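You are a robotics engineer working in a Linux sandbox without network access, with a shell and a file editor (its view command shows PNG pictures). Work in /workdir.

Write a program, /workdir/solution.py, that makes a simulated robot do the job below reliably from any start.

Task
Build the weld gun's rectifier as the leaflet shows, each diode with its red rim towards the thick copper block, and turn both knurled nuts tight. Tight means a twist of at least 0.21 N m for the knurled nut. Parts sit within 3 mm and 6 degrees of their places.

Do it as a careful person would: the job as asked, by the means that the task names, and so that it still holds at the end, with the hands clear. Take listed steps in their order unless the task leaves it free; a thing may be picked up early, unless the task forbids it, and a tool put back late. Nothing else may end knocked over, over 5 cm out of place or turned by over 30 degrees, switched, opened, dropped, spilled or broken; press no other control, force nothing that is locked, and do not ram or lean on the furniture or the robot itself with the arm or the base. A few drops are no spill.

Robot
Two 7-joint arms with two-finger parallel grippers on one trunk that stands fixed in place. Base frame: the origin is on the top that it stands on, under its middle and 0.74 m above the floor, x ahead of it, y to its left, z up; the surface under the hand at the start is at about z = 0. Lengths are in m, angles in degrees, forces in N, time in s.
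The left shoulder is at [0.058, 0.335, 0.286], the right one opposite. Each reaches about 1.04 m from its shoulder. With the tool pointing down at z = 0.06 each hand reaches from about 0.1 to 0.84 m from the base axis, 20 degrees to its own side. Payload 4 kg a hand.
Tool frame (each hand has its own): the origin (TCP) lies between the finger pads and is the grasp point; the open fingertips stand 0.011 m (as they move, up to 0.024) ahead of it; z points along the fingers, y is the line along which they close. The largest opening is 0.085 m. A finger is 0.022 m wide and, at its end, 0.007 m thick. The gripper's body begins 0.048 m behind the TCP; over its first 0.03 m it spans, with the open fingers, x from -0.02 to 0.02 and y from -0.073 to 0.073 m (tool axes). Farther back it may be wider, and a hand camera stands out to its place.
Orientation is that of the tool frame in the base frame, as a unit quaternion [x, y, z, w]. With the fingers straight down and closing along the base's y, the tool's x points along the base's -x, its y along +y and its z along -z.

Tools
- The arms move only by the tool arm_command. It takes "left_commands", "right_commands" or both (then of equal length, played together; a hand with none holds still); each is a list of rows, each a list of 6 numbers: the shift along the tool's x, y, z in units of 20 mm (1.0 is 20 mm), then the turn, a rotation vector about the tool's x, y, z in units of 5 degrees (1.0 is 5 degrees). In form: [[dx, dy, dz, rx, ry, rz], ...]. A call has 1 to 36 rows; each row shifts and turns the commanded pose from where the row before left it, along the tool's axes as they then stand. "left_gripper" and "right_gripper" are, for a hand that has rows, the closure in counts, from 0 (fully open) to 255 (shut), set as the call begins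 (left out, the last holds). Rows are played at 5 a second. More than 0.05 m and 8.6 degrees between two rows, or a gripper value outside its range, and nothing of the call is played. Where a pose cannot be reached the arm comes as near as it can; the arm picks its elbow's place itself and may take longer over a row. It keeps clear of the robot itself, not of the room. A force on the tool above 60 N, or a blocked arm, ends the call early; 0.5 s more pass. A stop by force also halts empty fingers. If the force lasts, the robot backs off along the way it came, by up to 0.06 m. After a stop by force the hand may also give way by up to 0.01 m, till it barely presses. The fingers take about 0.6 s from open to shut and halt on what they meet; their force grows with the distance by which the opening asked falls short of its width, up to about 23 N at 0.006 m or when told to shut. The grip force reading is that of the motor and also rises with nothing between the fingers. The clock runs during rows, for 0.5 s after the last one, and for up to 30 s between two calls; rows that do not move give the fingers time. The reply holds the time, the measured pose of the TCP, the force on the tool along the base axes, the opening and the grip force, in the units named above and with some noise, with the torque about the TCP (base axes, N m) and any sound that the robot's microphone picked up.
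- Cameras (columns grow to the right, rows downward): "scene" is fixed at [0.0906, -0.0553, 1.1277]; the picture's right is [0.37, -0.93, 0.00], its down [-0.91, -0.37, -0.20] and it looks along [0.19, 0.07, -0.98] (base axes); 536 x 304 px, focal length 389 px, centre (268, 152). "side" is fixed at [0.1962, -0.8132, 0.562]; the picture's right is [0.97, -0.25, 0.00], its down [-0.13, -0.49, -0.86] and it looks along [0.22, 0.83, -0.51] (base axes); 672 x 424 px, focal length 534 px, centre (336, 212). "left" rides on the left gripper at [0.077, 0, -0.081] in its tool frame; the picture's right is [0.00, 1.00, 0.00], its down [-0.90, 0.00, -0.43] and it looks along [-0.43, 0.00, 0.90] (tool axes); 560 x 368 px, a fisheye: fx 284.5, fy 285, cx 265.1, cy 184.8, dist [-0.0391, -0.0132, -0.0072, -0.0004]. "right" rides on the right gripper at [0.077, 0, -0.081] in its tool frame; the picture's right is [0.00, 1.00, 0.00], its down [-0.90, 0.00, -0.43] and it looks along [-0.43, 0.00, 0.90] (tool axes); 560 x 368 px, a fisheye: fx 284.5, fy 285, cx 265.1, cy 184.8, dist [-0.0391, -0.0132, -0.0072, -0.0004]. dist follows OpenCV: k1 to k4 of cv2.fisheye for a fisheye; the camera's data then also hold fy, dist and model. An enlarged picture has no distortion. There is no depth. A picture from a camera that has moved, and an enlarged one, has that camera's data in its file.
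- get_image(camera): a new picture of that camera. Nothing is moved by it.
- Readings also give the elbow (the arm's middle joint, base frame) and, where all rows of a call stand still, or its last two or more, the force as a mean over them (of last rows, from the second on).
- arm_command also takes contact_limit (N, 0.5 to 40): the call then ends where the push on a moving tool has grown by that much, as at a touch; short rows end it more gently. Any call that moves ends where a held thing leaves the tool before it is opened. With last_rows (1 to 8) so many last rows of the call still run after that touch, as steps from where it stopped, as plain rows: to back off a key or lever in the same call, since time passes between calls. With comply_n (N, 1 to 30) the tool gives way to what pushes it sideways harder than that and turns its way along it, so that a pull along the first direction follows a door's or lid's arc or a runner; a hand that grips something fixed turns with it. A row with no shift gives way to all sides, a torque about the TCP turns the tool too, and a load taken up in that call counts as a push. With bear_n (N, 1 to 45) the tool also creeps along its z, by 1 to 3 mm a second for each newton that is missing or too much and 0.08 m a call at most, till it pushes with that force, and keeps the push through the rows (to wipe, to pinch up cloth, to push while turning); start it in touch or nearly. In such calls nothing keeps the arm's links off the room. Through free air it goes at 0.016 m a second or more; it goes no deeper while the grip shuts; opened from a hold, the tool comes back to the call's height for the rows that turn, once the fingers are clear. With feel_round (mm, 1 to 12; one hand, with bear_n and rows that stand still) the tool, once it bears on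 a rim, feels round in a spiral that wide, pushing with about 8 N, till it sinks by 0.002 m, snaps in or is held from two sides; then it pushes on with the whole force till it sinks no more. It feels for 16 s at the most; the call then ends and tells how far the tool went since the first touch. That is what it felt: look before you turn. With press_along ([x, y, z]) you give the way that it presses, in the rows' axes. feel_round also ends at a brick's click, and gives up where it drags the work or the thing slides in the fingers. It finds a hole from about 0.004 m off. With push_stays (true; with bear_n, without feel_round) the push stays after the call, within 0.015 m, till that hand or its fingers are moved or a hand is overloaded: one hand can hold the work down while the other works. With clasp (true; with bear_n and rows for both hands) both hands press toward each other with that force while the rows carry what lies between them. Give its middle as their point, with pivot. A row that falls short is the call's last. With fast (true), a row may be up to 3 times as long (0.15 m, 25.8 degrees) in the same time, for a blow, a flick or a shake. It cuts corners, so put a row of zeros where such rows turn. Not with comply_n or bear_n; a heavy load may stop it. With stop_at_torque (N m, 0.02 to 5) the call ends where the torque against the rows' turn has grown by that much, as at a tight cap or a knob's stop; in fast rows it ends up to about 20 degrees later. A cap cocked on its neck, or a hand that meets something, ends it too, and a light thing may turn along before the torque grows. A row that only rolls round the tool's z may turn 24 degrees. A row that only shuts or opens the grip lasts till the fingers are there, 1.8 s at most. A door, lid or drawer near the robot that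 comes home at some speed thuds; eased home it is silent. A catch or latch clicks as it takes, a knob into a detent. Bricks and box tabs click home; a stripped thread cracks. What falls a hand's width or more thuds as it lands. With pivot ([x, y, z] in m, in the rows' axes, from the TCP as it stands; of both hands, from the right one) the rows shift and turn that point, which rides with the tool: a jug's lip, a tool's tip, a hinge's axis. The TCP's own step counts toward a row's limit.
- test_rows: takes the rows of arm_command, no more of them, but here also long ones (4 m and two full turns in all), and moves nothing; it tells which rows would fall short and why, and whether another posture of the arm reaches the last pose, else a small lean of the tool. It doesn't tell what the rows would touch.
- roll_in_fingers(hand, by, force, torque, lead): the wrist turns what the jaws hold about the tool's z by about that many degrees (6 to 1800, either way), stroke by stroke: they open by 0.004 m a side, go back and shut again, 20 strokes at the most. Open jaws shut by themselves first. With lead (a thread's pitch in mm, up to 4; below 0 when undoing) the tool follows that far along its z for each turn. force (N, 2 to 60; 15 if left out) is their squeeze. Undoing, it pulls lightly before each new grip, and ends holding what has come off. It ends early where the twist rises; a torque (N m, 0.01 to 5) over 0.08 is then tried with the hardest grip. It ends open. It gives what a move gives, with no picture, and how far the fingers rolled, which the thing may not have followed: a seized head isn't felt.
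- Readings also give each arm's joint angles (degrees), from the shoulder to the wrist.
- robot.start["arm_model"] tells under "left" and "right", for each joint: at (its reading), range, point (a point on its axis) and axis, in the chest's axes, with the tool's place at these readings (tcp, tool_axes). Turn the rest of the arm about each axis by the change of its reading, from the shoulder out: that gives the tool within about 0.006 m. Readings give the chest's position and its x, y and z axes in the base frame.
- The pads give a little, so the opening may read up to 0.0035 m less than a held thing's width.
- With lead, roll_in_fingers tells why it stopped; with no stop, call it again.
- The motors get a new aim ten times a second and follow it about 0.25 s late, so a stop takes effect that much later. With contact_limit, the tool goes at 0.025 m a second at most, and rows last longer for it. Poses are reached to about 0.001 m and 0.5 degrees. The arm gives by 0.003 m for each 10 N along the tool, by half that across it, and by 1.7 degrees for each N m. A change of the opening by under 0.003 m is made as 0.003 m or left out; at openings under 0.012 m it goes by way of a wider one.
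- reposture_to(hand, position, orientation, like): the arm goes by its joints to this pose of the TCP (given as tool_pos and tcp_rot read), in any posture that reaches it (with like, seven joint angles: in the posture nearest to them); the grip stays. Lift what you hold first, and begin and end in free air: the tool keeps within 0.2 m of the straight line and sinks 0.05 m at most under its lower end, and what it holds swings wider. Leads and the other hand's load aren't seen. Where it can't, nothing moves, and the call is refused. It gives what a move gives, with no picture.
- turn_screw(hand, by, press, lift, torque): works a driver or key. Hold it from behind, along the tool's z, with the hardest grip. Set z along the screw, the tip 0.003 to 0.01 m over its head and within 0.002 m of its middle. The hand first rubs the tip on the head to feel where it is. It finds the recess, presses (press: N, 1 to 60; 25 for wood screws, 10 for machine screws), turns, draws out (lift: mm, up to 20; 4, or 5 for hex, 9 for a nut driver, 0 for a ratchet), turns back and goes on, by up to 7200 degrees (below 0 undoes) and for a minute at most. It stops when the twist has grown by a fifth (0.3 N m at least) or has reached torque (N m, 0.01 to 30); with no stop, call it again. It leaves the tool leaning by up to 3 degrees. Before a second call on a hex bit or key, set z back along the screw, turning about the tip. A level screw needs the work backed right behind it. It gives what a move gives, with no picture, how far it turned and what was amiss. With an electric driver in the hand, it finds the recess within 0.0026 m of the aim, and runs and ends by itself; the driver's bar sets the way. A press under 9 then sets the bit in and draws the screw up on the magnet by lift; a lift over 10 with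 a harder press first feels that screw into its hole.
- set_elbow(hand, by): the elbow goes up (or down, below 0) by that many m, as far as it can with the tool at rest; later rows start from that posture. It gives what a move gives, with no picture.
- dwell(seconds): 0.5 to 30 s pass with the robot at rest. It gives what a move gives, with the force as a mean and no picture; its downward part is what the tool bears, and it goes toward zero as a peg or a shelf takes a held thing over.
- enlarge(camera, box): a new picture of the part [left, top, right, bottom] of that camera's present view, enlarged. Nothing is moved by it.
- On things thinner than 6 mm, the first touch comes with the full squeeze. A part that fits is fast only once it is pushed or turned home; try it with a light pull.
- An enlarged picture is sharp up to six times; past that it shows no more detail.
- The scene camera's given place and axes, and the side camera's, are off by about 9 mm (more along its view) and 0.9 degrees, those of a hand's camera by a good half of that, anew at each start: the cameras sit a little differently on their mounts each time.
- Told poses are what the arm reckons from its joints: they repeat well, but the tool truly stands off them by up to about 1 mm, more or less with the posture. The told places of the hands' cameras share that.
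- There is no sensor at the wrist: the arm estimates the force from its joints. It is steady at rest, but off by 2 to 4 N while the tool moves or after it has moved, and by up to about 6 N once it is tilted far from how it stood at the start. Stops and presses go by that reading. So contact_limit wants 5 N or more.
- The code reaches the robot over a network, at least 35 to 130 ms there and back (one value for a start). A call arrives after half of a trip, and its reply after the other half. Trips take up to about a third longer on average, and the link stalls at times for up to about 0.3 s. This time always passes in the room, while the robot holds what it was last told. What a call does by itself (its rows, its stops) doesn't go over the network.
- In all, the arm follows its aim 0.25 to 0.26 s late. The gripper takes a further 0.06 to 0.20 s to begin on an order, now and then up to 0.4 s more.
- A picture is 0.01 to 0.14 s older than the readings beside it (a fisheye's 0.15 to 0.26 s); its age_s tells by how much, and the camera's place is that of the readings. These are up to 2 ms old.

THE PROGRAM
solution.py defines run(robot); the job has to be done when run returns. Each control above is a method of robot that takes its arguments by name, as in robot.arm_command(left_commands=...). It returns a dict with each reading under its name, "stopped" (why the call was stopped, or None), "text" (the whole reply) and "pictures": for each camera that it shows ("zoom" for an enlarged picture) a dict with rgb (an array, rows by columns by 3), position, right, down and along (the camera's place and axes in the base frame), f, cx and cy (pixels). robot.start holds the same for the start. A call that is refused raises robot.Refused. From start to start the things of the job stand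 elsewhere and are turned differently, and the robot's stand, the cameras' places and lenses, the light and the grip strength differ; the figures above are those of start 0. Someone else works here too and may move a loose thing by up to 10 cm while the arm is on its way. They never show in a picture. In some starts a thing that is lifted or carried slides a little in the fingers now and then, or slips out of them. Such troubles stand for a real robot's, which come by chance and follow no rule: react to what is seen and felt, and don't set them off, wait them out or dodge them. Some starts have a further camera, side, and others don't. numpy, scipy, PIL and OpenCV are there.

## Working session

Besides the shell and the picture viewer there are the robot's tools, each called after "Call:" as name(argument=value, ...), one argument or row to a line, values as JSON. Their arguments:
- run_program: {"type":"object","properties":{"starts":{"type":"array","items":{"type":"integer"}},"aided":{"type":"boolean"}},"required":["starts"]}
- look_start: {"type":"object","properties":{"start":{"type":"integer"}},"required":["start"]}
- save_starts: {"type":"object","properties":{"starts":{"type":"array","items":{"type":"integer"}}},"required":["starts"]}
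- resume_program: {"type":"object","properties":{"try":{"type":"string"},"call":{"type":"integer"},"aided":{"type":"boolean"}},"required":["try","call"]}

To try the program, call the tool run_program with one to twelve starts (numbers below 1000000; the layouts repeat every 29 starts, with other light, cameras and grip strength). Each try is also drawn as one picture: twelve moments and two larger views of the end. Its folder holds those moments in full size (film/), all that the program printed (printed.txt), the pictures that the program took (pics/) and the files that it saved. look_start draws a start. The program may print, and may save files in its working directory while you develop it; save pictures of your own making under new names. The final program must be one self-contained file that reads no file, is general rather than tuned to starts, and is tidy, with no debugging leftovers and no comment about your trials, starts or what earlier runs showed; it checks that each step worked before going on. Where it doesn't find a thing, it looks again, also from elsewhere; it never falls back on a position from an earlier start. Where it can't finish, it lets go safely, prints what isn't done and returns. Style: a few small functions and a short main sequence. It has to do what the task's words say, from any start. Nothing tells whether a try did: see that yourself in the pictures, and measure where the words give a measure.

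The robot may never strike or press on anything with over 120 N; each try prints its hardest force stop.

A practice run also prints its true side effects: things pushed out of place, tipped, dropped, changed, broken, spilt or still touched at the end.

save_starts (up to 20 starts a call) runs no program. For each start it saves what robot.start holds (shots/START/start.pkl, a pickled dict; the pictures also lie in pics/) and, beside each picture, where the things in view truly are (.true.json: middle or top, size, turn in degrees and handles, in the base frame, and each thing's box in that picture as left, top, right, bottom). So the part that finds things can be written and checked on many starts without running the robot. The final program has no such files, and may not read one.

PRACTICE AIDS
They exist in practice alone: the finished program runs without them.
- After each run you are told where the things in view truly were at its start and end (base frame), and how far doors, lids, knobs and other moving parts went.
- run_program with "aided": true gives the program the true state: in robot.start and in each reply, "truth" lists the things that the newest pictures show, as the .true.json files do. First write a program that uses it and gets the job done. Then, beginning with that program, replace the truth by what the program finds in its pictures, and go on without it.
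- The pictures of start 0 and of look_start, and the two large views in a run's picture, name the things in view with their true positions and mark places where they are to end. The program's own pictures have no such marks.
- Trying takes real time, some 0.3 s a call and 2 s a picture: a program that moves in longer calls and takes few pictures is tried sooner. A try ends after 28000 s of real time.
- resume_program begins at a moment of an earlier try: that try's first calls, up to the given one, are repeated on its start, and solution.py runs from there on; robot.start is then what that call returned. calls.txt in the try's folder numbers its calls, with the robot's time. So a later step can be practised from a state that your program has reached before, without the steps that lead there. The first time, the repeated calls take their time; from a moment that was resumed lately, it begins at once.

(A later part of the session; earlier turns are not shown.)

View /workdir/tmp/m.png

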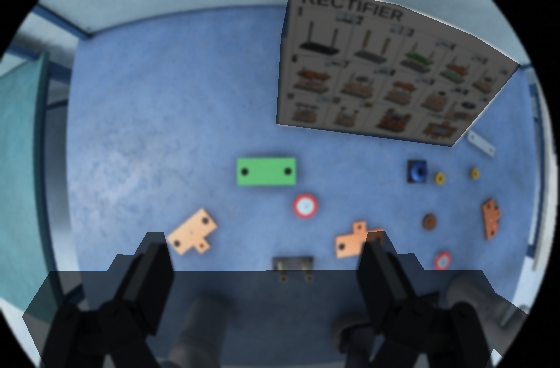

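```bash
cd /workdir && cat build.sh && wc -l src/*.py && cat src/a_geom.py src/b_parts.py
```

```text
#!/bin/bash
# usage: build.sh [extra files]  -> solution.py
cd /workdir; cat src/[a-z]_*.py "$@" > solution.py; python3 -c "import ast;ast.parse(open('/workdir/solution.py').read())" && wc -l solution.py
  159 src/a_geom.py
  108 src/b_parts.py
  150 src/c_vision.py
  165 src/d_arm.py
  114 src/e_route.py
  160 src/f_find.py
  856 total
"""Builds the weld gun's rectifier with two arms, by sight and touch."""
from contextlib import suppress
from dataclasses import dataclass
from functools import lru_cache

import cv2
import numpy as np
from scipy.optimize import least_squares
from scipy.spatial.transform import Rotation

MM = 0.001


class Trouble(Exception):
    """A step did not work out."""


# ---------------------------------------------------------------- frames (4 x 4, metres and degrees)

def shift(x=0.0, y=0.0, z=0.0):
    frame = np.eye(4)
    frame[:3, 3] = x, y, z
    return frame


def turn(x=0.0, y=0.0, z=0.0):
    frame = np.eye(4)
    frame[:3, :3] = cv2.Rodrigues(np.radians([x, y, z], dtype=float))[0]
    return frame


def inverse(frame):
    return np.linalg.inv(frame)


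def moved(frame, points):
    return np.asarray(points) @ frame[:3, :3].T + frame[:3, 3]


def twist(six):
    return shift(*six[:3]) @ turn(*six[3:])


def six_of(frame):
    return np.r_[frame[:3, 3], Rotation.from_matrix(frame[:3, :3]).as_rotvec(degrees=True)]


def unit(v):
    return v / np.maximum(np.linalg.norm(v, axis=-1, keepdims=True), 1e-12)


def wrap(angle):
    return (angle + 180) % 360 - 180


def bearing(v):
    return np.degrees(np.arctan2(v[1], v[0]))


def yaw_of(frame):
    return bearing(frame[:2, 0])


def apart(a, b):
    """Distance of two frames as seen from above."""
    return np.linalg.norm(a[:2, 3] - b[:2, 3])


def flat(x, y, yaw=0.0, z=0.0):
    return shift(x, y, z) @ turn(z=yaw)


def raised(frame, by):
    return shift(z=by) @ frame


def aimed(start, end):
    """A frame at start whose z points at end."""
    v = np.subtract(end, start)
    return flat(*start[:2], bearing(v), start[2]) @ turn(y=bearing([v[2], np.hypot(*v[:2])]))


def tool_frame(point, yaw, lean=0.0):
    """Fingers down, camera side towards yaw; with lean the fingers point towards that side."""
    return shift(*point) @ turn(z=yaw) @ turn(y=-lean) @ turn(x=180)


# ---------------------------------------------------------------- shapes (sizes in mm)

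def box(x0, x1, y0, y1, z0, z1):
    return np.array([[x0, y0], [x1, y0], [x1, y1], [x0, y1]]) * MM, z0 * MM, z1 * MM


def disc(width, z0, z1, x=0.0, y=0.0):
    a = np.arange(24) * np.pi / 12
    return (np.c_[np.cos(a), np.sin(a)] * width / 2 * 1.004 + [x, y]) * MM, z0 * MM, z1 * MM


def outward(outline):
    along = unit(np.roll(outline, -1, 0) - outline)
    return np.c_[along[:, 1], -along[:, 0], np.zeros(len(outline))]


class Shape:
    """Upright convex prisms, and the rims (width, z, x, y) of holes in their upper or lower faces."""

    def __init__(self, prisms, rims=(), rims_below=()):
        self.prisms = prisms
        self.planes = [self._planes(*prism) for prism in prisms]
        self.corners = np.array([[*p, z] for outline, z0, z1 in prisms for p in outline for z in (z0, z1)])
        self.middle = (self.corners.min(0) + self.corners.max(0)) / 2
        self.radius = np.linalg.norm(self.corners - self.middle, axis=1).max()
        self.height = self.corners[:, 2].max()
        edges = [e for prism in prisms for e in self._prism_edges(*prism)]
        for side, group in ((1, rims), (-1, rims_below)):
            for width, z, *centre in group:
                edges += self._rim_edges(disc(width, z, z, *centre)[0], z * MM, side, hole=True)
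        self.points, self.tangents, self.face_a, self.face_b, self.sharp = map(np.array, zip(*edges))
        self.probes = np.vstack([self.corners, self.points[::1 + len(self.points) // 400]])

    @staticmethod
    def _planes(outline, z0, z1):
        normals = outward(outline)
        sides = np.c_[normals, -(normals[:, :2] * outline).sum(1)]
        return np.vstack([sides, [0, 0, 1, -z1], [0, 0, -1, z0]])

    @staticmethod
    def _rim_edges(outline, z, side, hole=False):
        edges, face = [], np.array([0.0, 0.0, side])
        for a, b, normal in zip(outline, np.roll(outline, -1, 0), outward(outline)):
            count = max(1, int(np.linalg.norm(b - a) / (2.2 * MM)))
            for s in (np.arange(count) + 0.5) / count:
                edges.append(([*(a + s * (b - a)), z], [*unit(b - a), 0], face, -face if hole else normal, True))
        return edges

    def _prism_edges(self, outline, z0, z1):
        edges = self._rim_edges(outline, z1, 1) + self._rim_edges(outline, z0, -1)
        normals = outward(outline)
        for p, before, after in zip(outline, np.roll(normals, 1, 0), normals):
            for z in np.arange(z0 + 1.5 * MM, z1 - MM, 2.5 * MM):
                edges.append(([*p, z], [0, 0, 1], before, after, len(outline) == 4))
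        return edges

    def distance(self, points):
        """Lower bound of the points' distance from the shape."""
        return np.min([(points @ p[:, :3].T + p[:, 3]).max(-1) for p in self.planes], axis=0)

    def hides(self, points, eye, grow):
        """Which of the points the shape, grown by that much, hides from the eye."""
        hidden = np.zeros(len(points), bool)
        if (np.linalg.norm(np.cross(unit(points - eye), self.middle - eye), axis=1) > self.radius + 2 * grow).all():
            return hidden
        for planes in self.planes:
            start = points @ planes[:, :3].T + planes[:, 3] - grow
            rate = (eye - points) @ planes[:, :3].T + 1e-12
            cross = -start / rate
            enter = np.where(rate < 0, cross, 0).max(1).clip(0)
            hidden |= enter < np.where(rate > 0, cross, 1).min(1).clip(max=1)
        return hidden


# ---------------------------------------------------------------- the parts (sizes in mm)

# Ranges of brightness, redness and blueness, each as a log ratio to the bench's own blue.
COLOURS = {
    'bench': [(-0.8, 0.32, -0.13, 0.11, -0.1, 0.1)],
    'black': [(-9, -0.45, 0.06, 0.33, -0.3, -0.03)],
    'green': [(-0.7, 9, -9, -0.03, -9, -0.38)],
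    'copper': [(-0.3, 9, 0.45, 0.95, -0.72, -0.33), (0.35, 9, 0.23, 0.7, -0.65, -0.21)],
    'brown': [(-1.0, -0.12, 0.32, 0.72, -0.6, -0.25)],
    'pale': [(0.16, 9, 0.03, 0.36, -0.38, -0.1)],
    'blue': [(-9, 9, -9, -0.1, 0.13, 9)],
    'cream': [(-0.8, 9, 0.16, 0.42, -0.75, -0.32)],
    'brass': [(-1.0, 9, 0.22, 0.58, -9, -0.62), (0.3, 9, 0.2, 0.5, -9, -0.42)],
    'paper': [(0.0, 9, 0.19, 0.4, -0.42, -0.25)],
    'red': [(-0.8, 9, 0.55, 9, -0.36, 0.0)],
}


def ring(width, z):
    a = np.arange(16) * np.pi / 8
    return np.c_[np.cos(a) * width / 2, np.sin(a) * width / 2, np.full(16, z)] * MM


def dots(xs, ys, zs):
    return np.array([[x, y, z] for x in xs for y in ys for z in zs]) * MM


def border(x, y, z):
    return np.vstack([dots(np.linspace(-x, x, 8), (-y, y), [z]), dots((-x, x), np.linspace(-y, y, 6)[1:-1], [z])])


@dataclass(frozen=True, eq=False)
class Kind:
    name: str
    count: int
    shape: Shape
    marks: tuple        # (colour, points, whether they have it); the first two find the part in a coarse picture
    width: float        # between the fingers, which close along the part's y
    tips: float = 2.0   # height of the fingertips over the part's underside
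    grip_y: float = 0.0
    period: int = 0     # the turn after which it looks the same; 0 for round parts


def copper(name, count, thick, nozzles):
    prisms = [box(-54, 54, -24, 24, 0, thick), box(-14, 14, 24, 48, 0, thick), disc(6, thick, thick + 4)]
    prisms += [box(x - 3.5, x + 3.5, 24, 42, 3, 9) for x in (-30, 30) if nozzles]
    shape = Shape(prisms, [(16, thick, 42), (16, thick, -42), (9.3, thick, 0, 36)])
    marks = (('copper', border(50, 20, thick), True), ('copper', border(60, 30, thick / 2), False),
             ('copper', dots((-10, 10), (29, 36, 43), [thick]), True),
             ('brass', dots((-30, 30), (30, 34, 38), [6]), nozzles))
    return Kind(name, count, shape, marks, width=72, grip_y=12, period=360)


STUD_X, STUD_TOP = 42, 111
BASE = Kind('tie plate', 1,
            Shape([box(-58, 58, -28, 28, 0, 12)] + [disc(8, 12, STUD_TOP - 1, x) for x in (-STUD_X, STUD_X)]),
            (('black', border(53, 23, 12), True), ('black', border(65, 35, 6), False)), width=56, period=180)
SLEEVE = Kind('sleeve', 2, Shape([disc(14, 0, 75)], [(9, 75)], [(9, 0)]),
              (('cream', dots([0], [0], range(8, 70, 6)), True), ('cream', ring(30, 75), False),
               ('cream', ring(11.5, 75), True)), width=14, tips=45)
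BOARD = Kind('insulating board', 1, Shape([box(-56, 56, -26, 26, 0, 4)], [(16, 4, 42), (16, 4, -42)]),
             (('green', border(52, 22, 4), True), ('green', border(62, 32, 2), False)), width=52, tips=-1, period=180)
PLATE = copper('thin copper plate', 2, 8, nozzles=False)
BLOCK = copper('thick copper block', 1, 12, nozzles=True)
DIODE = Kind('diode', 2, Shape([disc(45, 0, 9.5), disc(48, 9.5, 13), disc(33.3, 13, 14)], [(9, 14)]),
             (('red', ring(41, 13), True), ('red', ring(60, 8), False), ('pale', ring(20, 14), True)), width=48)
PUCK = Kind('thrust puck', 1, Shape([disc(40, 0, 10), disc(15, 10, 14)]),
            (('brown', ring(32, 10), True), ('brown', ring(54, 5), False), ('brown', ring(8, 14), True)), width=40)
SPRING = Kind('disc spring', 1, Shape([disc(44, 0, 2.5), disc(17, 2.5, 6)]),
              (('blue', ring(32, 4), True), ('blue', ring(54, 0), False)), width=44, tips=-2)
YOKE = Kind('yoke', 1, Shape([box(-58, 58, -14, 14, 0, 12)], [(10, 12, 42), (10, 12, -42)]),
            (('pale', border(54, 10, 12), True), ('pale', border(65, 21, 6), False)), width=28, period=180)
NUT = Kind('knurled nut', 2, Shape([disc(17, 0, 6), disc(28, 6, 17)], [(10.3, 17)]),
           (('brass', ring(20, 17), True), ('brass', ring(42, 10), False)), width=28, tips=4)
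KINDS = (BASE, BLOCK, PLATE, BOARD, DIODE, YOKE, PUCK, SPRING, NUT, SLEEVE)

# What the sleeves, the board and the spring are laid out on: its height and its shape.
STANDS = {SLEEVE: (6, Shape([disc(50, 0, 9), disc(8, 9, 40)])),
          BOARD: (14, Shape([box(-50, 50, -20, 20, 0, 14)])),
          SPRING: (14, Shape([disc(74, 0, 10), disc(40, 10, 14)]))}

# The leaflet's frame lies under the middle of its lower edge, with x pointing behind it.
LEAFLET = Shape([(np.array([[0, 0], [195, 0], [147, 268]]) * MM, -212 * MM, 212 * MM)])
LEAFLET_UPRIGHT = turn(x=90)
WALL = Shape([box(0, 100, -1000, 1000, 0, 520)])


def leaflet_marks(margin):
    """Paper within the leaflet's lower edge and bare bench around it."""
    along = np.linspace(margin - 210, 210 - margin, 8)
    return (('paper', dots([0.48 * margin], along, [0.88 * margin]), True), ('bench', dots([-margin], along, [0]), True),
            *(('bench', dots((0, 15, 30), [side * (210 + margin)], [0]), True) for side in (1, -1)),
            *(('paper', dots([0], [side * (210 - margin)], [0]) + np.outer((.05, .2, .35, .5, .65), [.147, 0, .266]), True)
              for side in (1, -1)))


@dataclass(eq=False)
class Part:
    kind: Kind
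    pose: np.ndarray
    score: float = 0.0
    built_in: bool = False

    @property
    def shape(self):
        return self.kind.shape
```

```bash
cd /workdir && cat src/c_vision.py src/d_arm.py
```

```text
# ---------------------------------------------------------------- pictures: colours

class Picture:
    """A picture with its camera's frame, corrected by the mount's measured error."""

    def __init__(self, data, mount=np.eye(4), bench=None):
        self.told = shift(*data['position'])
        axes = np.c_[data['right'], data['down'], data['along']]
        self.told[:3, :3] = Rotation.from_matrix(axes).as_matrix()
        self.frame = self.told @ mount
        self.focal = np.array([data['f'], data.get('fy', data['f'])])
        self.centre = np.array([data['cx'], data['cy']]) - 0.5
        self.fisheye = data.get('dist')
        self.bench = bench
        self.smooth = cv2.GaussianBlur(data['rgb'].astype(np.float32), (0, 0), 0.9)
        self.open = np.ones(self.smooth.shape[:2], np.uint8)

    def project(self, points, frame=None):
        p = moved(inverse(self.frame if frame is None else frame), points)
        if self.fisheye is None:
            return p[..., :2] / np.maximum(p[..., 2:], 1e-3) * self.focal + self.centre
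        radius = np.linalg.norm(p[..., :2], axis=-1, keepdims=True) + 1e-12
        angle = np.arctan2(radius, p[..., 2:]).clip(max=1.3)
        bent = angle * np.polyval([*self.fisheye[::-1], 1], angle ** 2)
        return p[..., :2] / radius * bent * self.focal + self.centre

    def holds(self, pixels, border=4):
        return ((pixels > border) & (pixels < np.array(self.open.shape[::-1]) - 1 - border)).all(-1)

    def sample(self, pixels):
        return cv2.remap(self.smooth, pixels.astype(np.float32), None, cv2.INTER_LINEAR,
                         borderMode=cv2.BORDER_REPLICATE)

    def blank(self, screens):
        """Leaves what these shapes cover out of the search for colours."""
        for shape, frame in screens:
            for outline, z0, z1 in shape.prisms:
                corners = moved(frame, [[*p, z] for p in outline for z in np.linspace(z0, z1, 4)])
                corners = corners[moved(inverse(self.frame), corners)[:, 2] > 0.03]
                if len(corners) > 2:
                    cv2.fillConvexPoly(self.open, cv2.convexHull(self.project(corners).astype(np.int32)), 0)
        return self

    def tones(self, points):
        """Brightness, redness and blueness at a table of points, and which of them are in view."""
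        pixels = self.project(points).astype(np.float32)
        red, green, blue = np.moveaxis(np.log(self.sample(pixels) + 8), -1, 0)
        in_view = cv2.remap(self.open, pixels, None, cv2.INTER_NEAREST) > 0
        return np.stack([(red + green + blue) / 3, red - green, blue - green], -1), in_view

    def likeness(self, colour, points):
        tones, in_view = self.tones(points)
        tones, soft = tones - self.bench, np.array([0.16, 0.08, 0.08])
        within = [np.minimum(tones - ends[::2], ends[1::2] - tones) / soft + 0.8 for ends in COLOURS[colour]]
        return np.min(within, axis=-1).max(0).clip(0, 1) * in_view, in_view


def bench_tone(picture):
    """The colour of the bench where it shines least; it is mostly bare just ahead of the shoulders."""
    tones, in_view = picture.tones(dots(range(150, 500, 10), range(-300, 301, 10), [0])[None])
    tones = tones[in_view][np.argsort(tones[in_view] @ [0, 1, -1])]
    return np.median(tones[len(tones) // 20:len(tones) // 3], axis=0)


def resemblance(pictures, marks, pose, offsets=np.zeros((1, 3))):
    """How well the colours fit the marks, from 0 to 1, for each offset of the pose."""
    score = np.ones(len(offsets))
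    for colour, points, has in marks:
        alike, seen = np.sum([p.likeness(colour, moved(pose, points) + offsets[:, None]) for p in pictures], axis=0)
        share = (alike / seen.clip(1)).sum(1) / (seen > 0).sum(1).clip(0.7 * len(points))
        score *= share if has else 1 - share
    return score


def scan(pictures, marks, pose, span, turns, steps=15):
    """Slides and turns the marks in their own plane to where their colours fit best."""
    offsets = np.mgrid[-span:span:steps * 1j, -span:span:steps * 1j].reshape(2, -1).T @ pose[:3, :2].T
    scores = np.array([resemblance(pictures, marks, pose @ turn(z=angle), offsets) for angle in turns])
    near_best = scores >= 0.95 * scores.max()
    i = (scores * near_best).sum(1).argmax()
    return shift(*offsets[near_best[i]].mean(0)) @ pose @ turn(z=turns[i]), scores.max()


# ---------------------------------------------------------------- pictures: edges

def hidden(picture, points, screens):
    """Which of the points lie behind one of the screens."""
    eye, covered = picture.frame[:3, 3], np.zeros(len(points), bool)
    points = points + unit(eye - points) * 1.5 * MM
    for shape, frame in screens:
        back = inverse(frame)
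        covered |= shape.hides(moved(back, points), moved(back, eye), 0.5 * MM)
    return covered


def visible_edges(picture, shape, pose, screens, outline_only=False):
    """The shape's edge points that the picture should show, with their pixels and the normals there."""
    eye = moved(inverse(pose), picture.frame[:3, 3])
    ray = unit(eye - shape.points)
    a, b = (shape.face_a * ray).sum(1), (shape.face_b * ray).sum(1)
    keep = ((a > 0) != (b > 0)) & ((shape.face_a + shape.face_b).any(1) | (a > 0))
    if not outline_only:
        keep |= shape.sharp & (np.minimum(a, b) > 0.2)
    points, tangents = shape.points[keep], shape.tangents[keep]
    world = moved(pose, points)
    pixels = picture.project(world)
    along = unit(picture.project(moved(pose, points + tangents * 0.2 * MM)) - pixels)
    keep = (~shape.hides(points + ray[keep] * 0.5 * MM, eye, -0.1 * MM) & ~hidden(picture, world, screens)
            & picture.holds(pixels))
    return points[keep], pixels[keep], np.c_[-along[:, 1], along[:, 0]][keep]


def nearest_edges(picture, pixels, normals, reach):
    """For each pixel, the offset along its normal to the colour step that fits best, and that step's size."""
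    steps = np.arange(-int(reach) - 3, int(reach) + 4)
    profile = picture.sample(pixels[:, None] + normals[:, None] * steps[:, None])
    slope = np.linalg.norm(profile[:, 2:] - profile[:, :-2], axis=2)
    before, here, after = slope[:, :-2], slope[:, 1:-1], slope[:, 2:]
    merit = np.sqrt(here) * ((here >= before) & (here >= after)) * np.exp(-(steps[2:-2] / reach) ** 2)
    rows, best = np.arange(len(pixels)), merit.argmax(1)
    before, here, after = before[rows, best], here[rows, best], after[rows, best]
    fraction = (0.5 * (before - after) / np.minimum(before - 2 * here + after, -1e-6)).clip(-1, 1)
    return steps[2:-2][best] + fraction, here * (merit.max(1) > 0)


def refine(picture, shape, pose, slack, screens=()):
    """Fits the shape's edges to the picture; slack (mm, degrees) is how far the pose may be off along its axes.
    Returns the pose and the share of the edges that the picture bears out."""
    start, change = pose, np.zeros(6)
    slack = np.array(slack) * [MM, MM, MM, 1, 1, 1] + 1e-9
    nudges = np.diag([0.1 * MM] * 3 + [0.1] * 3)
    scale = picture.focal[0] / np.linalg.norm(picture.frame[:3, 3] - pose[:3, 3])
    for reach in np.array([2.5, 1.5, 1.0, 0.6, 0.4, 0.4]) * MM:
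        points, pixels, normals = visible_edges(picture, shape, pose, screens, reach > 1.2 * MM)
        if len(points) < 12:
            return start, 0.0
        offsets, sizes = nearest_edges(picture, pixels, normals, max(2.0, reach * scale))
        slopes = [((picture.project(moved(start @ twist(change + n), points)) - pixels) * normals).sum(1) / n.max()
                  for n in nudges]
        rows, misses, trust = np.array(slopes).T * slack / scale, offsets / scale, np.clip((sizes - 3) / 16, 0, 1)
        left, noise = misses, max(0.12 * MM, reach / 4)
        for _ in range(6):
            w = trust / (1 + (left / noise) ** 2) ** 2 / (3 * noise) ** 2
            step = np.linalg.solve(rows.T @ (rows * w[:, None]) + np.eye(6), rows.T @ (w * misses) - change / slack)
            left = misses - rows @ step
        change = change + step * slack
        pose = start @ twist(change)
    return pose, np.mean((np.abs(left) < 0.3 * MM + 0.4 / scale) & (trust > 0.15))


# ---------------------------------------------------------------- the arms

SHOULDERS = {'left': np.array([0.06, 0.33, 0.286]), 'right': np.array([0.06, -0.33, 0.286])}
UPPER_ARM, FOREARM, HAND = 0.4209, 0.3143, 0.3095
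JOINT_RANGE = np.array([[-150, -60, 16, -160, 6, -158], [150, 120, 141, 160, 113, 158]])
ROW_UNITS = np.array([0.02] * 3 + [5.0] * 3)
OPEN = 85 * MM


def fingertips(opening):
    """How far the fingertips stand ahead of the TCP."""
    return np.interp(opening / MM, [0, 28.7, 51.6, 72.5, 85.3], [23.8, 23.6, 20.4, 15.5, 10.8]) * MM


@lru_cache(maxsize=None)
def hand_shape(opening_mm):
    half, tip = opening_mm / 2, fingertips(opening_mm * MM) / MM
    wide = max(half + 31, 62)
    prisms = [box(-20, 20, -wide, wide, -100, -30), disc(80, -200, -100), box(66, 100, -15, 15, -114, -80),
              box(36, 80, -12, 12, -128, -100), box(-54, -36, -19, 19, -120, -83), box(33, 77, -46, 46, -162, -140)]
    for thick, back, front in ((7.5, tip - 16, tip), (15, tip - 36, tip - 16), (26, -30, tip - 36)):
        prisms += [box(-11, 11, half, half + thick, back, front), box(-11, 11, -half - thick, -half, back, front)]
    return Shape(prisms)


def posture(side, tool):
    """Base, shoulder, elbow and three wrist angles for a tool frame, with the elbow up."""
    wrist = moved(tool, [0, 0, -HAND]) - SHOULDERS[side]
    elbow = np.arccos(np.clip((wrist @ wrist - UPPER_ARM ** 2 - FOREARM ** 2) / (2 * UPPER_ARM * FOREARM), -1, 1))
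    shoulder = (bearing([wrist[2], np.hypot(*wrist[:2])])
                - bearing([UPPER_ARM + FOREARM * np.cos(elbow), FOREARM * np.sin(elbow)]))
    forearm = turn(z=bearing(wrist)) @ turn(y=shoulder + np.degrees(elbow))
    m = inverse(forearm) @ tool @ turn(z=180)
    return np.array([bearing(wrist), shoulder, np.degrees(elbow),
                     bearing(m[:2, 2]), bearing([m[2, 2], np.hypot(*m[:2, 2])]), bearing([-m[2, 0], m[2, 1]])])


def reaches(side, tool, joints=6):
    angles = posture(side, tool)
    return ((angles > JOINT_RANGE[0]) & (angles < JOINT_RANGE[1]))[:joints].all()


def linkage(side, angles):
    """The elbow's place, the wrist's place and the tool frame of a posture."""
    elbow = shift(*SHOULDERS[side]) @ turn(z=angles[0]) @ turn(y=angles[1]) @ shift(z=UPPER_ARM)
    wrist = elbow @ turn(y=angles[2]) @ shift(z=FOREARM)
    tool = wrist @ turn(z=angles[3]) @ turn(y=angles[4]) @ turn(z=angles[5] + 180) @ shift(z=HAND)
    return elbow[:3, 3], wrist[:3, 3], tool


def line(start, end, step=0.04):
    """Frames along a straight move, the start left out."""
    change = six_of(inverse(start) @ end)
    count = 1 + int(max(np.linalg.norm(change[:3]) / step, np.linalg.norm(change[3:]) / min(8.0, 400 * step)))
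    return [start @ twist(change * (i + 1) / count) for i in range(count)]


class Arm:
    def __init__(self, cell, side):
        self.cell, self.side = cell, side
        self.shoulder = SHOULDERS[side]
        self.lens = cell.robot.start['pictures'][side]
        self.camera = inverse(self.tool) @ Picture(self.lens).told
        self.mount, self.bench = np.eye(4), None
        self.load, self.hold = None, None

    def read(self, name):
        return np.array(self.cell.readings[f'{self.side}_{name}'])

    @property
    def tool(self):
        frame = shift(*self.read('tool_pos'))
        frame[:3, :3] = Rotation.from_quat(self.read('tcp_rot')).as_matrix()
        return frame

    @property
    def opening(self):
        return float(self.read('gripper_width'))

    @property
    def roll(self):
        return self.read('joint angles')[6] * (1 if self.side == 'left' else -1)

    @property
    def other(self):
        return next(arm for arm in self.cell.arms if arm is not self)

    def follow(self, frames, rest=1, **options):
        """Plays the frames as rows. Returns why the arm stopped early, if it did."""
        frames = [self.tool, *frames]
        rows = [(six_of(inverse(a) @ b) / ROW_UNITS).tolist() for a, b in zip(frames, frames[1:])] + [[0] * 6] * rest
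        for i in range(0, len(rows), 36):
            stopped = self.cell.call('arm_command', **{f'{self.side}_commands': rows[i:i + 36]}, **options)
            if stopped:
                return stopped
        return None

    def slide(self, goal, step=0.03, **options):
        return self.follow(line(self.tool, goal, step), **options)

    def settle(self, goal, within=0.35 * MM):
        """Takes out what is left of the way. The motors ignore steps under a millimetre, so it comes from afar."""
        for _ in range(3):
            miss = six_of(inverse(self.tool) @ goal)
            if np.linalg.norm(miss[:2]) < within and abs(miss[2]) < 2 * within and np.abs(miss[3:]).max() < 0.4:
                break
            self.follow([goal @ shift(z=-3 * MM)] * 2 + [goal], rest=2)

    def jaws(self, opening):
        counts = np.interp(opening / MM, [0, 28.7, 51.6, 72.5, 85.3], [255, 170, 100, 40, 0])
        self.follow([], rest=3, **{f'{self.side}_gripper': int(counts)})

    def snapshot(self):
        data = self.cell.robot.get_image(camera=self.side)['pictures'][self.side]
        picture = Picture(data, self.mount, self.bench).blank([hand_of(self)])
        if self.bench is None:
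            self.bench = picture.bench = bench_tone(picture)
        return picture

    def zoom(self, points, margin):
        """An enlarged picture of these points, with a margin in metres around them."""
        lens, frame = Picture(self.lens), self.tool @ self.camera @ self.mount
        pixels = lens.project(points, frame)
        margin = margin * lens.focal[0] / np.linalg.norm(points.mean(0) - frame[:3, 3])
        half = np.maximum(np.ptp(pixels, axis=0) / 2 + margin, 36)
        middle, size = (pixels.min(0) + pixels.max(0)) / 2, np.array(lens.open.shape[::-1])
        corners = np.r_[(middle - half).clip(0, size - 40), (middle + half).clip(40, size)]
        reply = self.cell.robot.enlarge(camera=self.side, box=[int(c) for c in corners])
        return Picture(reply['pictures']['zoom'], self.mount, self.bench)


class Cell:
    """The robot and what it knows of the bench."""

    def __init__(self, robot):
        self.robot, self.readings = robot, dict(robot.start)
        self.arms = [Arm(self, side) for side in SHOULDERS]
        self.parts, self.stands, self.leaflet = [], [], None
        self.fixed = MAST + [(COLUMN, flat(*shoulder[:2])) for shoulder in SHOULDERS.values()]

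    def call(self, control, **arguments):
        try:
            reply = getattr(self.robot, control)(**arguments)
        except self.robot.Refused as refusal:
            raise Trouble(f'{control} was refused: {refusal}') from refusal
        self.readings.update(reply)
        return reply['stopped']

    def things(self, *but):
        """The shapes of the parts that are not in a hand."""
        held = [arm.load for arm in self.arms]
        return [(part.shape, part.pose) for part in self.parts if part not in but and part not in held]

    def obstacles(self, *but):
        return self.fixed + self.stands + self.things(*but)

    @property
    def base(self):
        return next(part for part in self.parts if part.kind is BASE)

    @property
    def stack(self):
        return [part for part in self.parts if part.built_in]
```

```bash
cd /workdir && cat src/e_route.py src/f_find.py dbg.py e5.py
```

```text
# ---------------------------------------------------------------- keeping clear and getting about

COLUMN = Shape([disc(100, 0, 340)])
LINKS = [Shape([disc(104, -50, length / MM + 50)]) for length in (UPPER_ARM, FOREARM, HAND - 0.24)]
MAST = [(Shape([disc(100, 0, 80), box(-120, 62, -25, 25, 80, 102)]), np.eye(4)),
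        (Shape([disc(36, 0, 900)]), aimed([0, 0, 0.1], [-0.1, 0, 0.44]))]
LINK_RADIUS = 0.052
HEADROOM = 0.14
PARKED = np.array([0, 8, 50, 0, 60, 0])


def gap(shape, frame, obstacles):
    """The least distance between a shape and the obstacles, up to 5 cm."""
    least = 0.05
    for other, other_frame in obstacles:
        into_other = inverse(other_frame) @ frame
        if other.distance(moved(into_other, shape.middle)) < shape.radius + least:
            least = min(least, other.distance(moved(into_other, shape.probes)).min(),
                        shape.distance(moved(inverse(into_other), other.probes)).min())
    return least


def hand_of(arm):
    return hand_shape(round(arm.opening / MM)), arm.tool


def body_of(arm):
    """The whole arm as obstacles."""
    joints = arm.shoulder, arm.read('elbow'), moved(arm.tool, [0, 0, -HAND]), arm.tool[:3, 3]
    links = [(link, aimed(a, b)) for link, a, b in zip(LINKS, joints, joints[1:])]
    return links + [hand_of(arm)]


def clearance(side, tool, opening, obstacles, load=None):
    """How much room an arm has in a pose; below zero if it collides."""
    elbow, wrist, _ = linkage(side, posture(side, tool))
    joints = SHOULDERS[side], elbow, wrist, moved(tool, [0, 0, -0.2])
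    spine = np.vstack([np.linspace(a, b, 9)[1:] for a, b in zip(joints, joints[1:])])[2:]
    hand = hand_shape(round(opening / MM))
    if moved(tool, hand.corners)[:, 2].min() < 0.5 * MM:
        return -1.0
    links = min(other.distance(moved(inverse(frame), spine)).min() for other, frame in obstacles) - LINK_RADIUS
    return min(links, gap(hand, tool, obstacles), gap(load[0], tool @ load[1], obstacles) if load else 1.0)


def sweep(arm, start, end):
    """Frames along the move that turns all joints evenly."""
    side = arm.side
    a, b = posture(side, start), posture(side, end)
    a[5] = arm.roll + wrap(a[5] - arm.roll)
    fine = [linkage(side, q)[2] for q in np.linspace(a, b, 241)]
    steps = np.array([six_of(inverse(p) @ q) for p, q in zip(fine, fine[1:])])
    rows = np.maximum(np.linalg.norm(steps[:, :3], axis=1) / 0.04, np.linalg.norm(steps[:, 3:], axis=1) / 7.5)
    done = np.r_[0, np.cumsum(rows)]
    marks = np.interp(np.linspace(0, done[-1], 2 + int(done[-1]))[1:], done, np.linspace(0, 1, 241))
    return [linkage(side, a + (b - a) * s)[2] for s in marks]


def overhead(side, tool, height):
    """The pose lifted to a height, and moved along the arm's direction as far as its reach needs."""
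    lifted = raised(tool, max(0.0, height - tool[2, 3]))
    away = unit((moved(tool, [0, 0, -HAND]) - SHOULDERS[side]) * [1, 1, 0])
    for by in sorted(np.arange(-0.3, 0.15, 0.01), key=abs):
        if reaches(side, shift(*away * by) @ lifted, joints=5):
            return shift(*away * by) @ lifted
    return None


def routes(arm, goal):
    """Ways to the goal, the plainest first."""
    here = arm.tool
    hang = moved(arm.hold, arm.load.shape.corners)[:, 2].max() if arm.load else 0.025
    if apart(here, goal) < 0.1 and np.linalg.norm(six_of(inverse(here) @ goal)[3:]) < 30:
        yield line(here, goal, 0.03)
    for height in HEADROOM + hang + np.array([0, 0.07, 0.14, 0.21]):
        a, b = overhead(arm.side, here, height), overhead(arm.side, goal, height)
        if a is not None and b is not None:
            yield line(here, a, 0.03) + sweep(arm, a, b) + [b] + line(b, goal, 0.03)


def best_route(arm, goal):
    obstacles = arm.cell.obstacles() + body_of(arm.other)
    load = arm.load and (arm.load.shape, arm.hold)
    ends = [clearance(arm.side, tool, arm.opening, obstacles, load) for tool in (arm.tool, goal)]
    best = 2 * MM, None
    for frames in routes(arm, goal) if ends[1] > 0 and reaches(arm.side, goal) else ():
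        room = min(clearance(arm.side, tool, arm.opening, obstacles, load) for tool in frames)
        if room > max(2 * MM, min(0.025, *ends) - 2 * MM):
            return frames
        best = max(best, (room, frames), key=lambda pair: pair[0])
    return best[1]


def go(arm, goal):
    """Goes to the goal through free air."""
    frames = best_route(arm, goal)
    if frames is None:
        raise Trouble(f'the {arm.side} hand has no free way')
    stopped = arm.follow(frames, rest=2)
    if stopped or np.linalg.norm(arm.tool[:3, 3] - goal[:3, 3]) > 0.015:
        raise Trouble(f'the {arm.side} hand did not get there: {stopped}')


def park(arm):
    goal = linkage(arm.side, PARKED)[2]
    if np.linalg.norm(arm.tool[:3, 3] - goal[:3, 3]) > 0.03:
        go(arm, goal)


def travel(arm, goal):
    park(arm.other)
    go(arm, goal)


# ---------------------------------------------------------------- finding things

# Where the left hand looks over the bench from (x, y, z, yaw, lean); the right one's are mirrored.
LOOKOUTS = [(0.36, 0.2, 0.46, 0, 20), (0.56, 0.2, 0.48, 0, 42), (0.42, 0.36, 0.42, -40, 5), (0.3, 0.02, 0.42, -70, 15),
            (0.4, 0.3, 0.42, 50, 15), (0.66, 0.0, 0.4, -20, 35)]
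ON_BENCH = (3, 3, 0.3, 0, 0, 3)
IN_HAND = (3, 1, 1.5, 0.7, 2, 1)
ANYHOW = (3, 3, 3, 2, 2, 3)


def look_out(arm, lookout):
    x, y, z, yaw, lean = lookout
    side = np.sign(arm.shoulder[1])
    travel(arm, tool_frame([x, side * y, z], side * yaw, lean))
    return arm.snapshot()


def find_leaflet(cell):
    """Notes the leaflet and the partition behind it as things to keep clear of."""
    pictures = []
    for lookouts in (LOOKOUTS[1::-1], LOOKOUTS[2:4]):
        pictures += [look_out(arm, lookout) for arm in cell.arms for lookout in lookouts]
        pose, _ = scan(pictures, leaflet_marks(30), flat(0.6, 0), 0.45, np.arange(-120, 121, 8), 37)
        pose, score = scan(pictures, leaflet_marks(8), pose, 0.05, np.arange(-10, 11), 25)
        log('leaflet', pose, score)
        if score > 0.06:
            cell.leaflet = pose
            wall = flat(*moved(pose, [0.1, 0, 0])[:2], 90 * round(yaw_of(pose) / 90)) @ shift(0.115)
            cell.fixed += [(LEAFLET, pose @ LEAFLET_UPRIGHT), (WALL, wall)]
            return
    raise Trouble('the leaflet was not found')


def candidates(picture, kind, z):
    """Rough poses at which a coarse picture may show a part of that kind, the likeliest first."""
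    colour, points, _ = kind.marks[0]
    x, y = np.mgrid[-0.12:1.2:4 * MM, -0.75:0.75:4 * MM]
    grid = np.stack([x, y, np.full_like(x, z + points[:, 2].mean())], -1)
    size = max(np.linalg.norm(points[:, :2], axis=1).mean() * 0.6, 5 * MM)
    amount = cv2.GaussianBlur(picture.likeness(colour, grid)[0].astype(np.float32), (0, 0), size / (4 * MM))
    peaks = grid[(amount > 0.15) & (amount == cv2.dilate(amount, np.ones((7, 7))))]
    around = [('bench', ring(2 * kind.shape.radius / MM + 30, 0), True)]
    turns = np.arange(0, max(kind.period, 1), 9)
    found = [scan([picture], kind.marks[:3], flat(*peak[:2], z=z), 10 * MM + size / 2, turns)
             for peak in peaks if resemblance([picture], around, shift(*peak)) > 0.3]
    return [pose for pose, score in sorted(found, key=lambda f: -f[1]) if score > 0.2][:kind.count + 3]


def marks_in_view(picture, cell, part, screens):
    """The part's marks that nothing covers. The tie plate also goes by the marks of what is stacked on it."""
    marks = list(part.kind.marks)
    for other in cell.stack if part.kind is BASE else ():
        colour, points, has = other.kind.marks[0]
        marks.append((colour, moved(inverse(part.pose) @ other.pose, points), has))
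    covered = [hidden(picture, moved(part.pose, points), screens) for _, points, _ in marks]
    return [(colour, points[~gone], has) for (colour, points, has), gone in zip(marks, covered) if (~gone).sum() > 3]


def examine(arm, part, span, slack):
    """Takes an enlarged picture and fits the part within span of its pose. Returns the pose, a score, the picture."""
    cell, held = arm.cell, part in (arm.load, arm.other.load)
    hands = [hand_of(arm)] + [(arm.load.shape, arm.tool @ arm.hold)] if arm.load not in (None, part) else [hand_of(arm)]
    picture = arm.zoom(moved(part.pose, part.shape.corners), span + 8 * MM).blank([] if held else hands)
    screens = cell.things(part) + cell.fixed[:4]
    marks = marks_in_view(picture, cell, part, screens + hands * held)
    pose = part.pose
    for reach in (span, 3 * MM) if span > 5 * MM else (span,):
        turns = np.linspace(-1, 1, 9) * min(1000 * reach, 24) if part.kind.period else [0]
        pose, _ = scan([picture], marks, pose, reach, turns, int(np.clip(reach / (1.5 * MM), 11, 51)))
    fits = []
    for start in (part.pose, pose):
        riders = [p for p in cell.stack if p is not part] if part.kind is BASE else []
        carried = [(p.shape, start @ inverse(part.pose) @ p.pose) for p in riders]
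        fit, edges = refine(picture, part.shape, start, slack, cell.things(part, *riders) + carried + hands)
        fits.append((edges * resemblance([picture], marks, fit)[0] ** 0.5, edges, fit))
    score, edges, pose = max(fits, key=lambda f: f[0])
    log('  see', arm.side[0], part.kind.name, pose, 'd', six_of(inverse(part.pose) @ pose), 'score %.2f edges %.2f' % (score, edges), picture=picture, part=part, fit=pose)
    return pose, score, picture


def overlaps(part, others):
    return any(gap(part.shape, part.pose, [(other.shape, other.pose)]) < -2 * MM for other in others)


def missing(cell, kinds):
    return [kind for kind in kinds if sum(part.kind is kind for part in cell.parts) < kind.count]


def spot_parts(arm, picture, kinds):
    """Checks each likely place in the picture with an enlarged one, and notes the parts that are there."""
    cell = arm.cell
    picture.blank(cell.fixed[:-1])
    for kind in missing(cell, kinds):
        height, stand = STANDS.get(kind, (0, None))
        for pose in candidates(picture, kind, height * MM):
            part = Part(kind, pose)
            if kind in missing(cell, kinds) and not overlaps(part, cell.parts):
                part.pose, part.score, _ = examine(arm, part, 8 * MM, (3, 3, 0.3, 0, 0, 3))
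                if part.score > 0.5 and not overlaps(part, cell.parts):
                    cell.parts.append(part)
                    cell.stands += [(stand, raised(part.pose, -height * MM))] if stand else []


def survey(cell, kinds=KINDS, arms=None):
    """Looks over the bench from one place after another until all parts of these kinds are known."""
    for lookouts in (LOOKOUTS[:2], LOOKOUTS[2:]):
        for arm in arms or sorted(cell.arms, key=lambda a: a.tool[2, 3]):
            for lookout in lookouts:
                if missing(cell, kinds):
                    with suppress(Trouble):
                        spot_parts(arm, look_out(arm, lookout), kinds)


# ---------------------------------------------------------------- where the cameras really sit

def calibration_views(arm, part):
    middle = part.pose[:3, 3]
    away = bearing(middle - arm.shoulder)
    views = [tool_frame([*middle[:2], z], away + yaw) @ shift(-back)
             for yaw, z, back in ((-130, 0.17, 0), (-70, 0.28, 0.05), (0, 0.15, 0.06), (0, 0.3, -0.03), (70, 0.17, -0.02),
                                  (130, 0.26, 0.05))]
    obstacles = arm.cell.obstacles()
    return [v for v in views if reaches(arm.side, v) and clearance(arm.side, v, OPEN, obstacles) > 0.025]


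def fit_mount(arm, part, sightings):
    """The mount error and the part's pose with which all sightings agree best, and how far they still differ."""
    def misses(x):
        pose, mount = part.pose @ flat(x[6] * MM, x[7] * MM, x[8]), twist(x[:6] * [MM, MM, MM, 1, 1, 1])
        errors = [(picture.project(moved(pose, part.shape.probes), picture.told @ mount) - pixels).ravel() / scale
                  for picture, pixels, scale in sightings]
        return np.concatenate(errors + [x[:6] / [5, 5, 5, 1, 1, 1]])

    fit = least_squares(misses, np.zeros(9))
    arm.mount = twist(fit.x[:6] * [MM, MM, MM, 1, 1, 1])
    part.pose = part.pose @ flat(fit.x[6] * MM, fit.x[7] * MM, fit.x[8])
    log('  mount', fit.x[:6], np.std(fit.fun))
    return np.std(fit.fun)


def calibrate(arm):
    """Looks at one part from all sides to learn how the hand's camera sits on its mount."""
    cell = arm.cell
    cell.parts, cell.stands = [], []
    for lookout in LOOKOUTS:
        spot_parts(arm, look_out(arm, lookout), (BASE, BLOCK, PLATE, BOARD))
        for part in sorted(cell.parts, key=lambda p: (-len(calibration_views(arm, p)), p.kind is BASE, -p.score))[:2]:
            sightings, arm.mount = [], np.eye(4)
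            for view in calibration_views(arm, part):
                travel(arm, view)
                pose, score, picture = examine(arm, part, 22 * MM if len(sightings) < 3 else 6 * MM, ANYHOW)
                if score > 0.45:
                    scale = picture.focal[0] * MM / np.linalg.norm(picture.frame[:3, 3] - pose[:3, 3])
                    sightings.append((picture, picture.project(moved(pose, part.shape.probes)), scale))
                    spread = fit_mount(arm, part, sightings)
            if len(sightings) >= 4 and spread < 0.5:
                return
    raise Trouble(f'the {arm.side} camera could not be calibrated')


# DEBUG
import pickle, time
np.set_printoptions(precision=2, suppress=True, linewidth=200)
_D = dict(cell=None, n=0, t0=time.time())
def _fmt(x):
    if isinstance(x, np.ndarray) and x.shape == (4, 4):
        return '(%.1f %.1f %.1f y%.1f t%.1f)' % (*x[:3, 3] * 1000, yaw_of(x), np.degrees(np.arccos(min(1, abs(x[2, 2])))))
    if isinstance(x, np.ndarray) and x.shape == (6,) and np.abs(x[:3]).max() < .2:
        return '[%.1f %.1f %.1f | %.1f %.1f %.1f]' % (*x[:3] * 1000, *x[3:])
    if isinstance(x, float): return '%.3f' % x
    return str(x)
def log(*a, picture=None, part=None, fit=None):
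    c = _D['cell']; tag = ''
    if picture is not None:
        _D['n'] += 1; tag = '#%d' % _D['n']
        im = picture.smooth.clip(0, 255).astype(np.uint8).copy()
        for u in visible_edges(picture, part.shape, fit, [])[1]: im[int(u[1] + .5), int(u[0] + .5)] = (255, 0, 255)
        cv2.imwrite('see%03d.jpg' % _D['n'], im[..., ::-1])
    print('%.0f' % (c.readings['t'] if c else 0), *map(_fmt, a), tag)
_init = Cell.__init__
def _i(s, r): _D['cell'] = s; _init(s, r)
Cell.__init__ = _i
_go = go
def go(arm, goal):
    _go(arm, goal)
    e = np.linalg.norm(arm.read('elbow') - linkage(arm.side, posture(arm.side, arm.tool))[0])
    log(' go', arm.side[0], goal, 'elbow %.2f' % e, arm.read('joint angles').round().astype(int))
def run(robot):
    cell = Cell(robot)
    for arm in cell.arms: arm.slide(overhead(arm.side, arm.tool, 0.36))
    find_leaflet(cell)
    for arm in cell.arms[::-1]: calibrate(arm)
    cell.parts, cell.stands = [], []
    survey(cell)
    for p in cell.parts: log('PART', p.kind.name, p.pose @ shift(*p.shape.middle), p.score)
    log('missing', [k.name for k in missing(cell, KINDS)], 'real', time.time() - _D['t0'])
```

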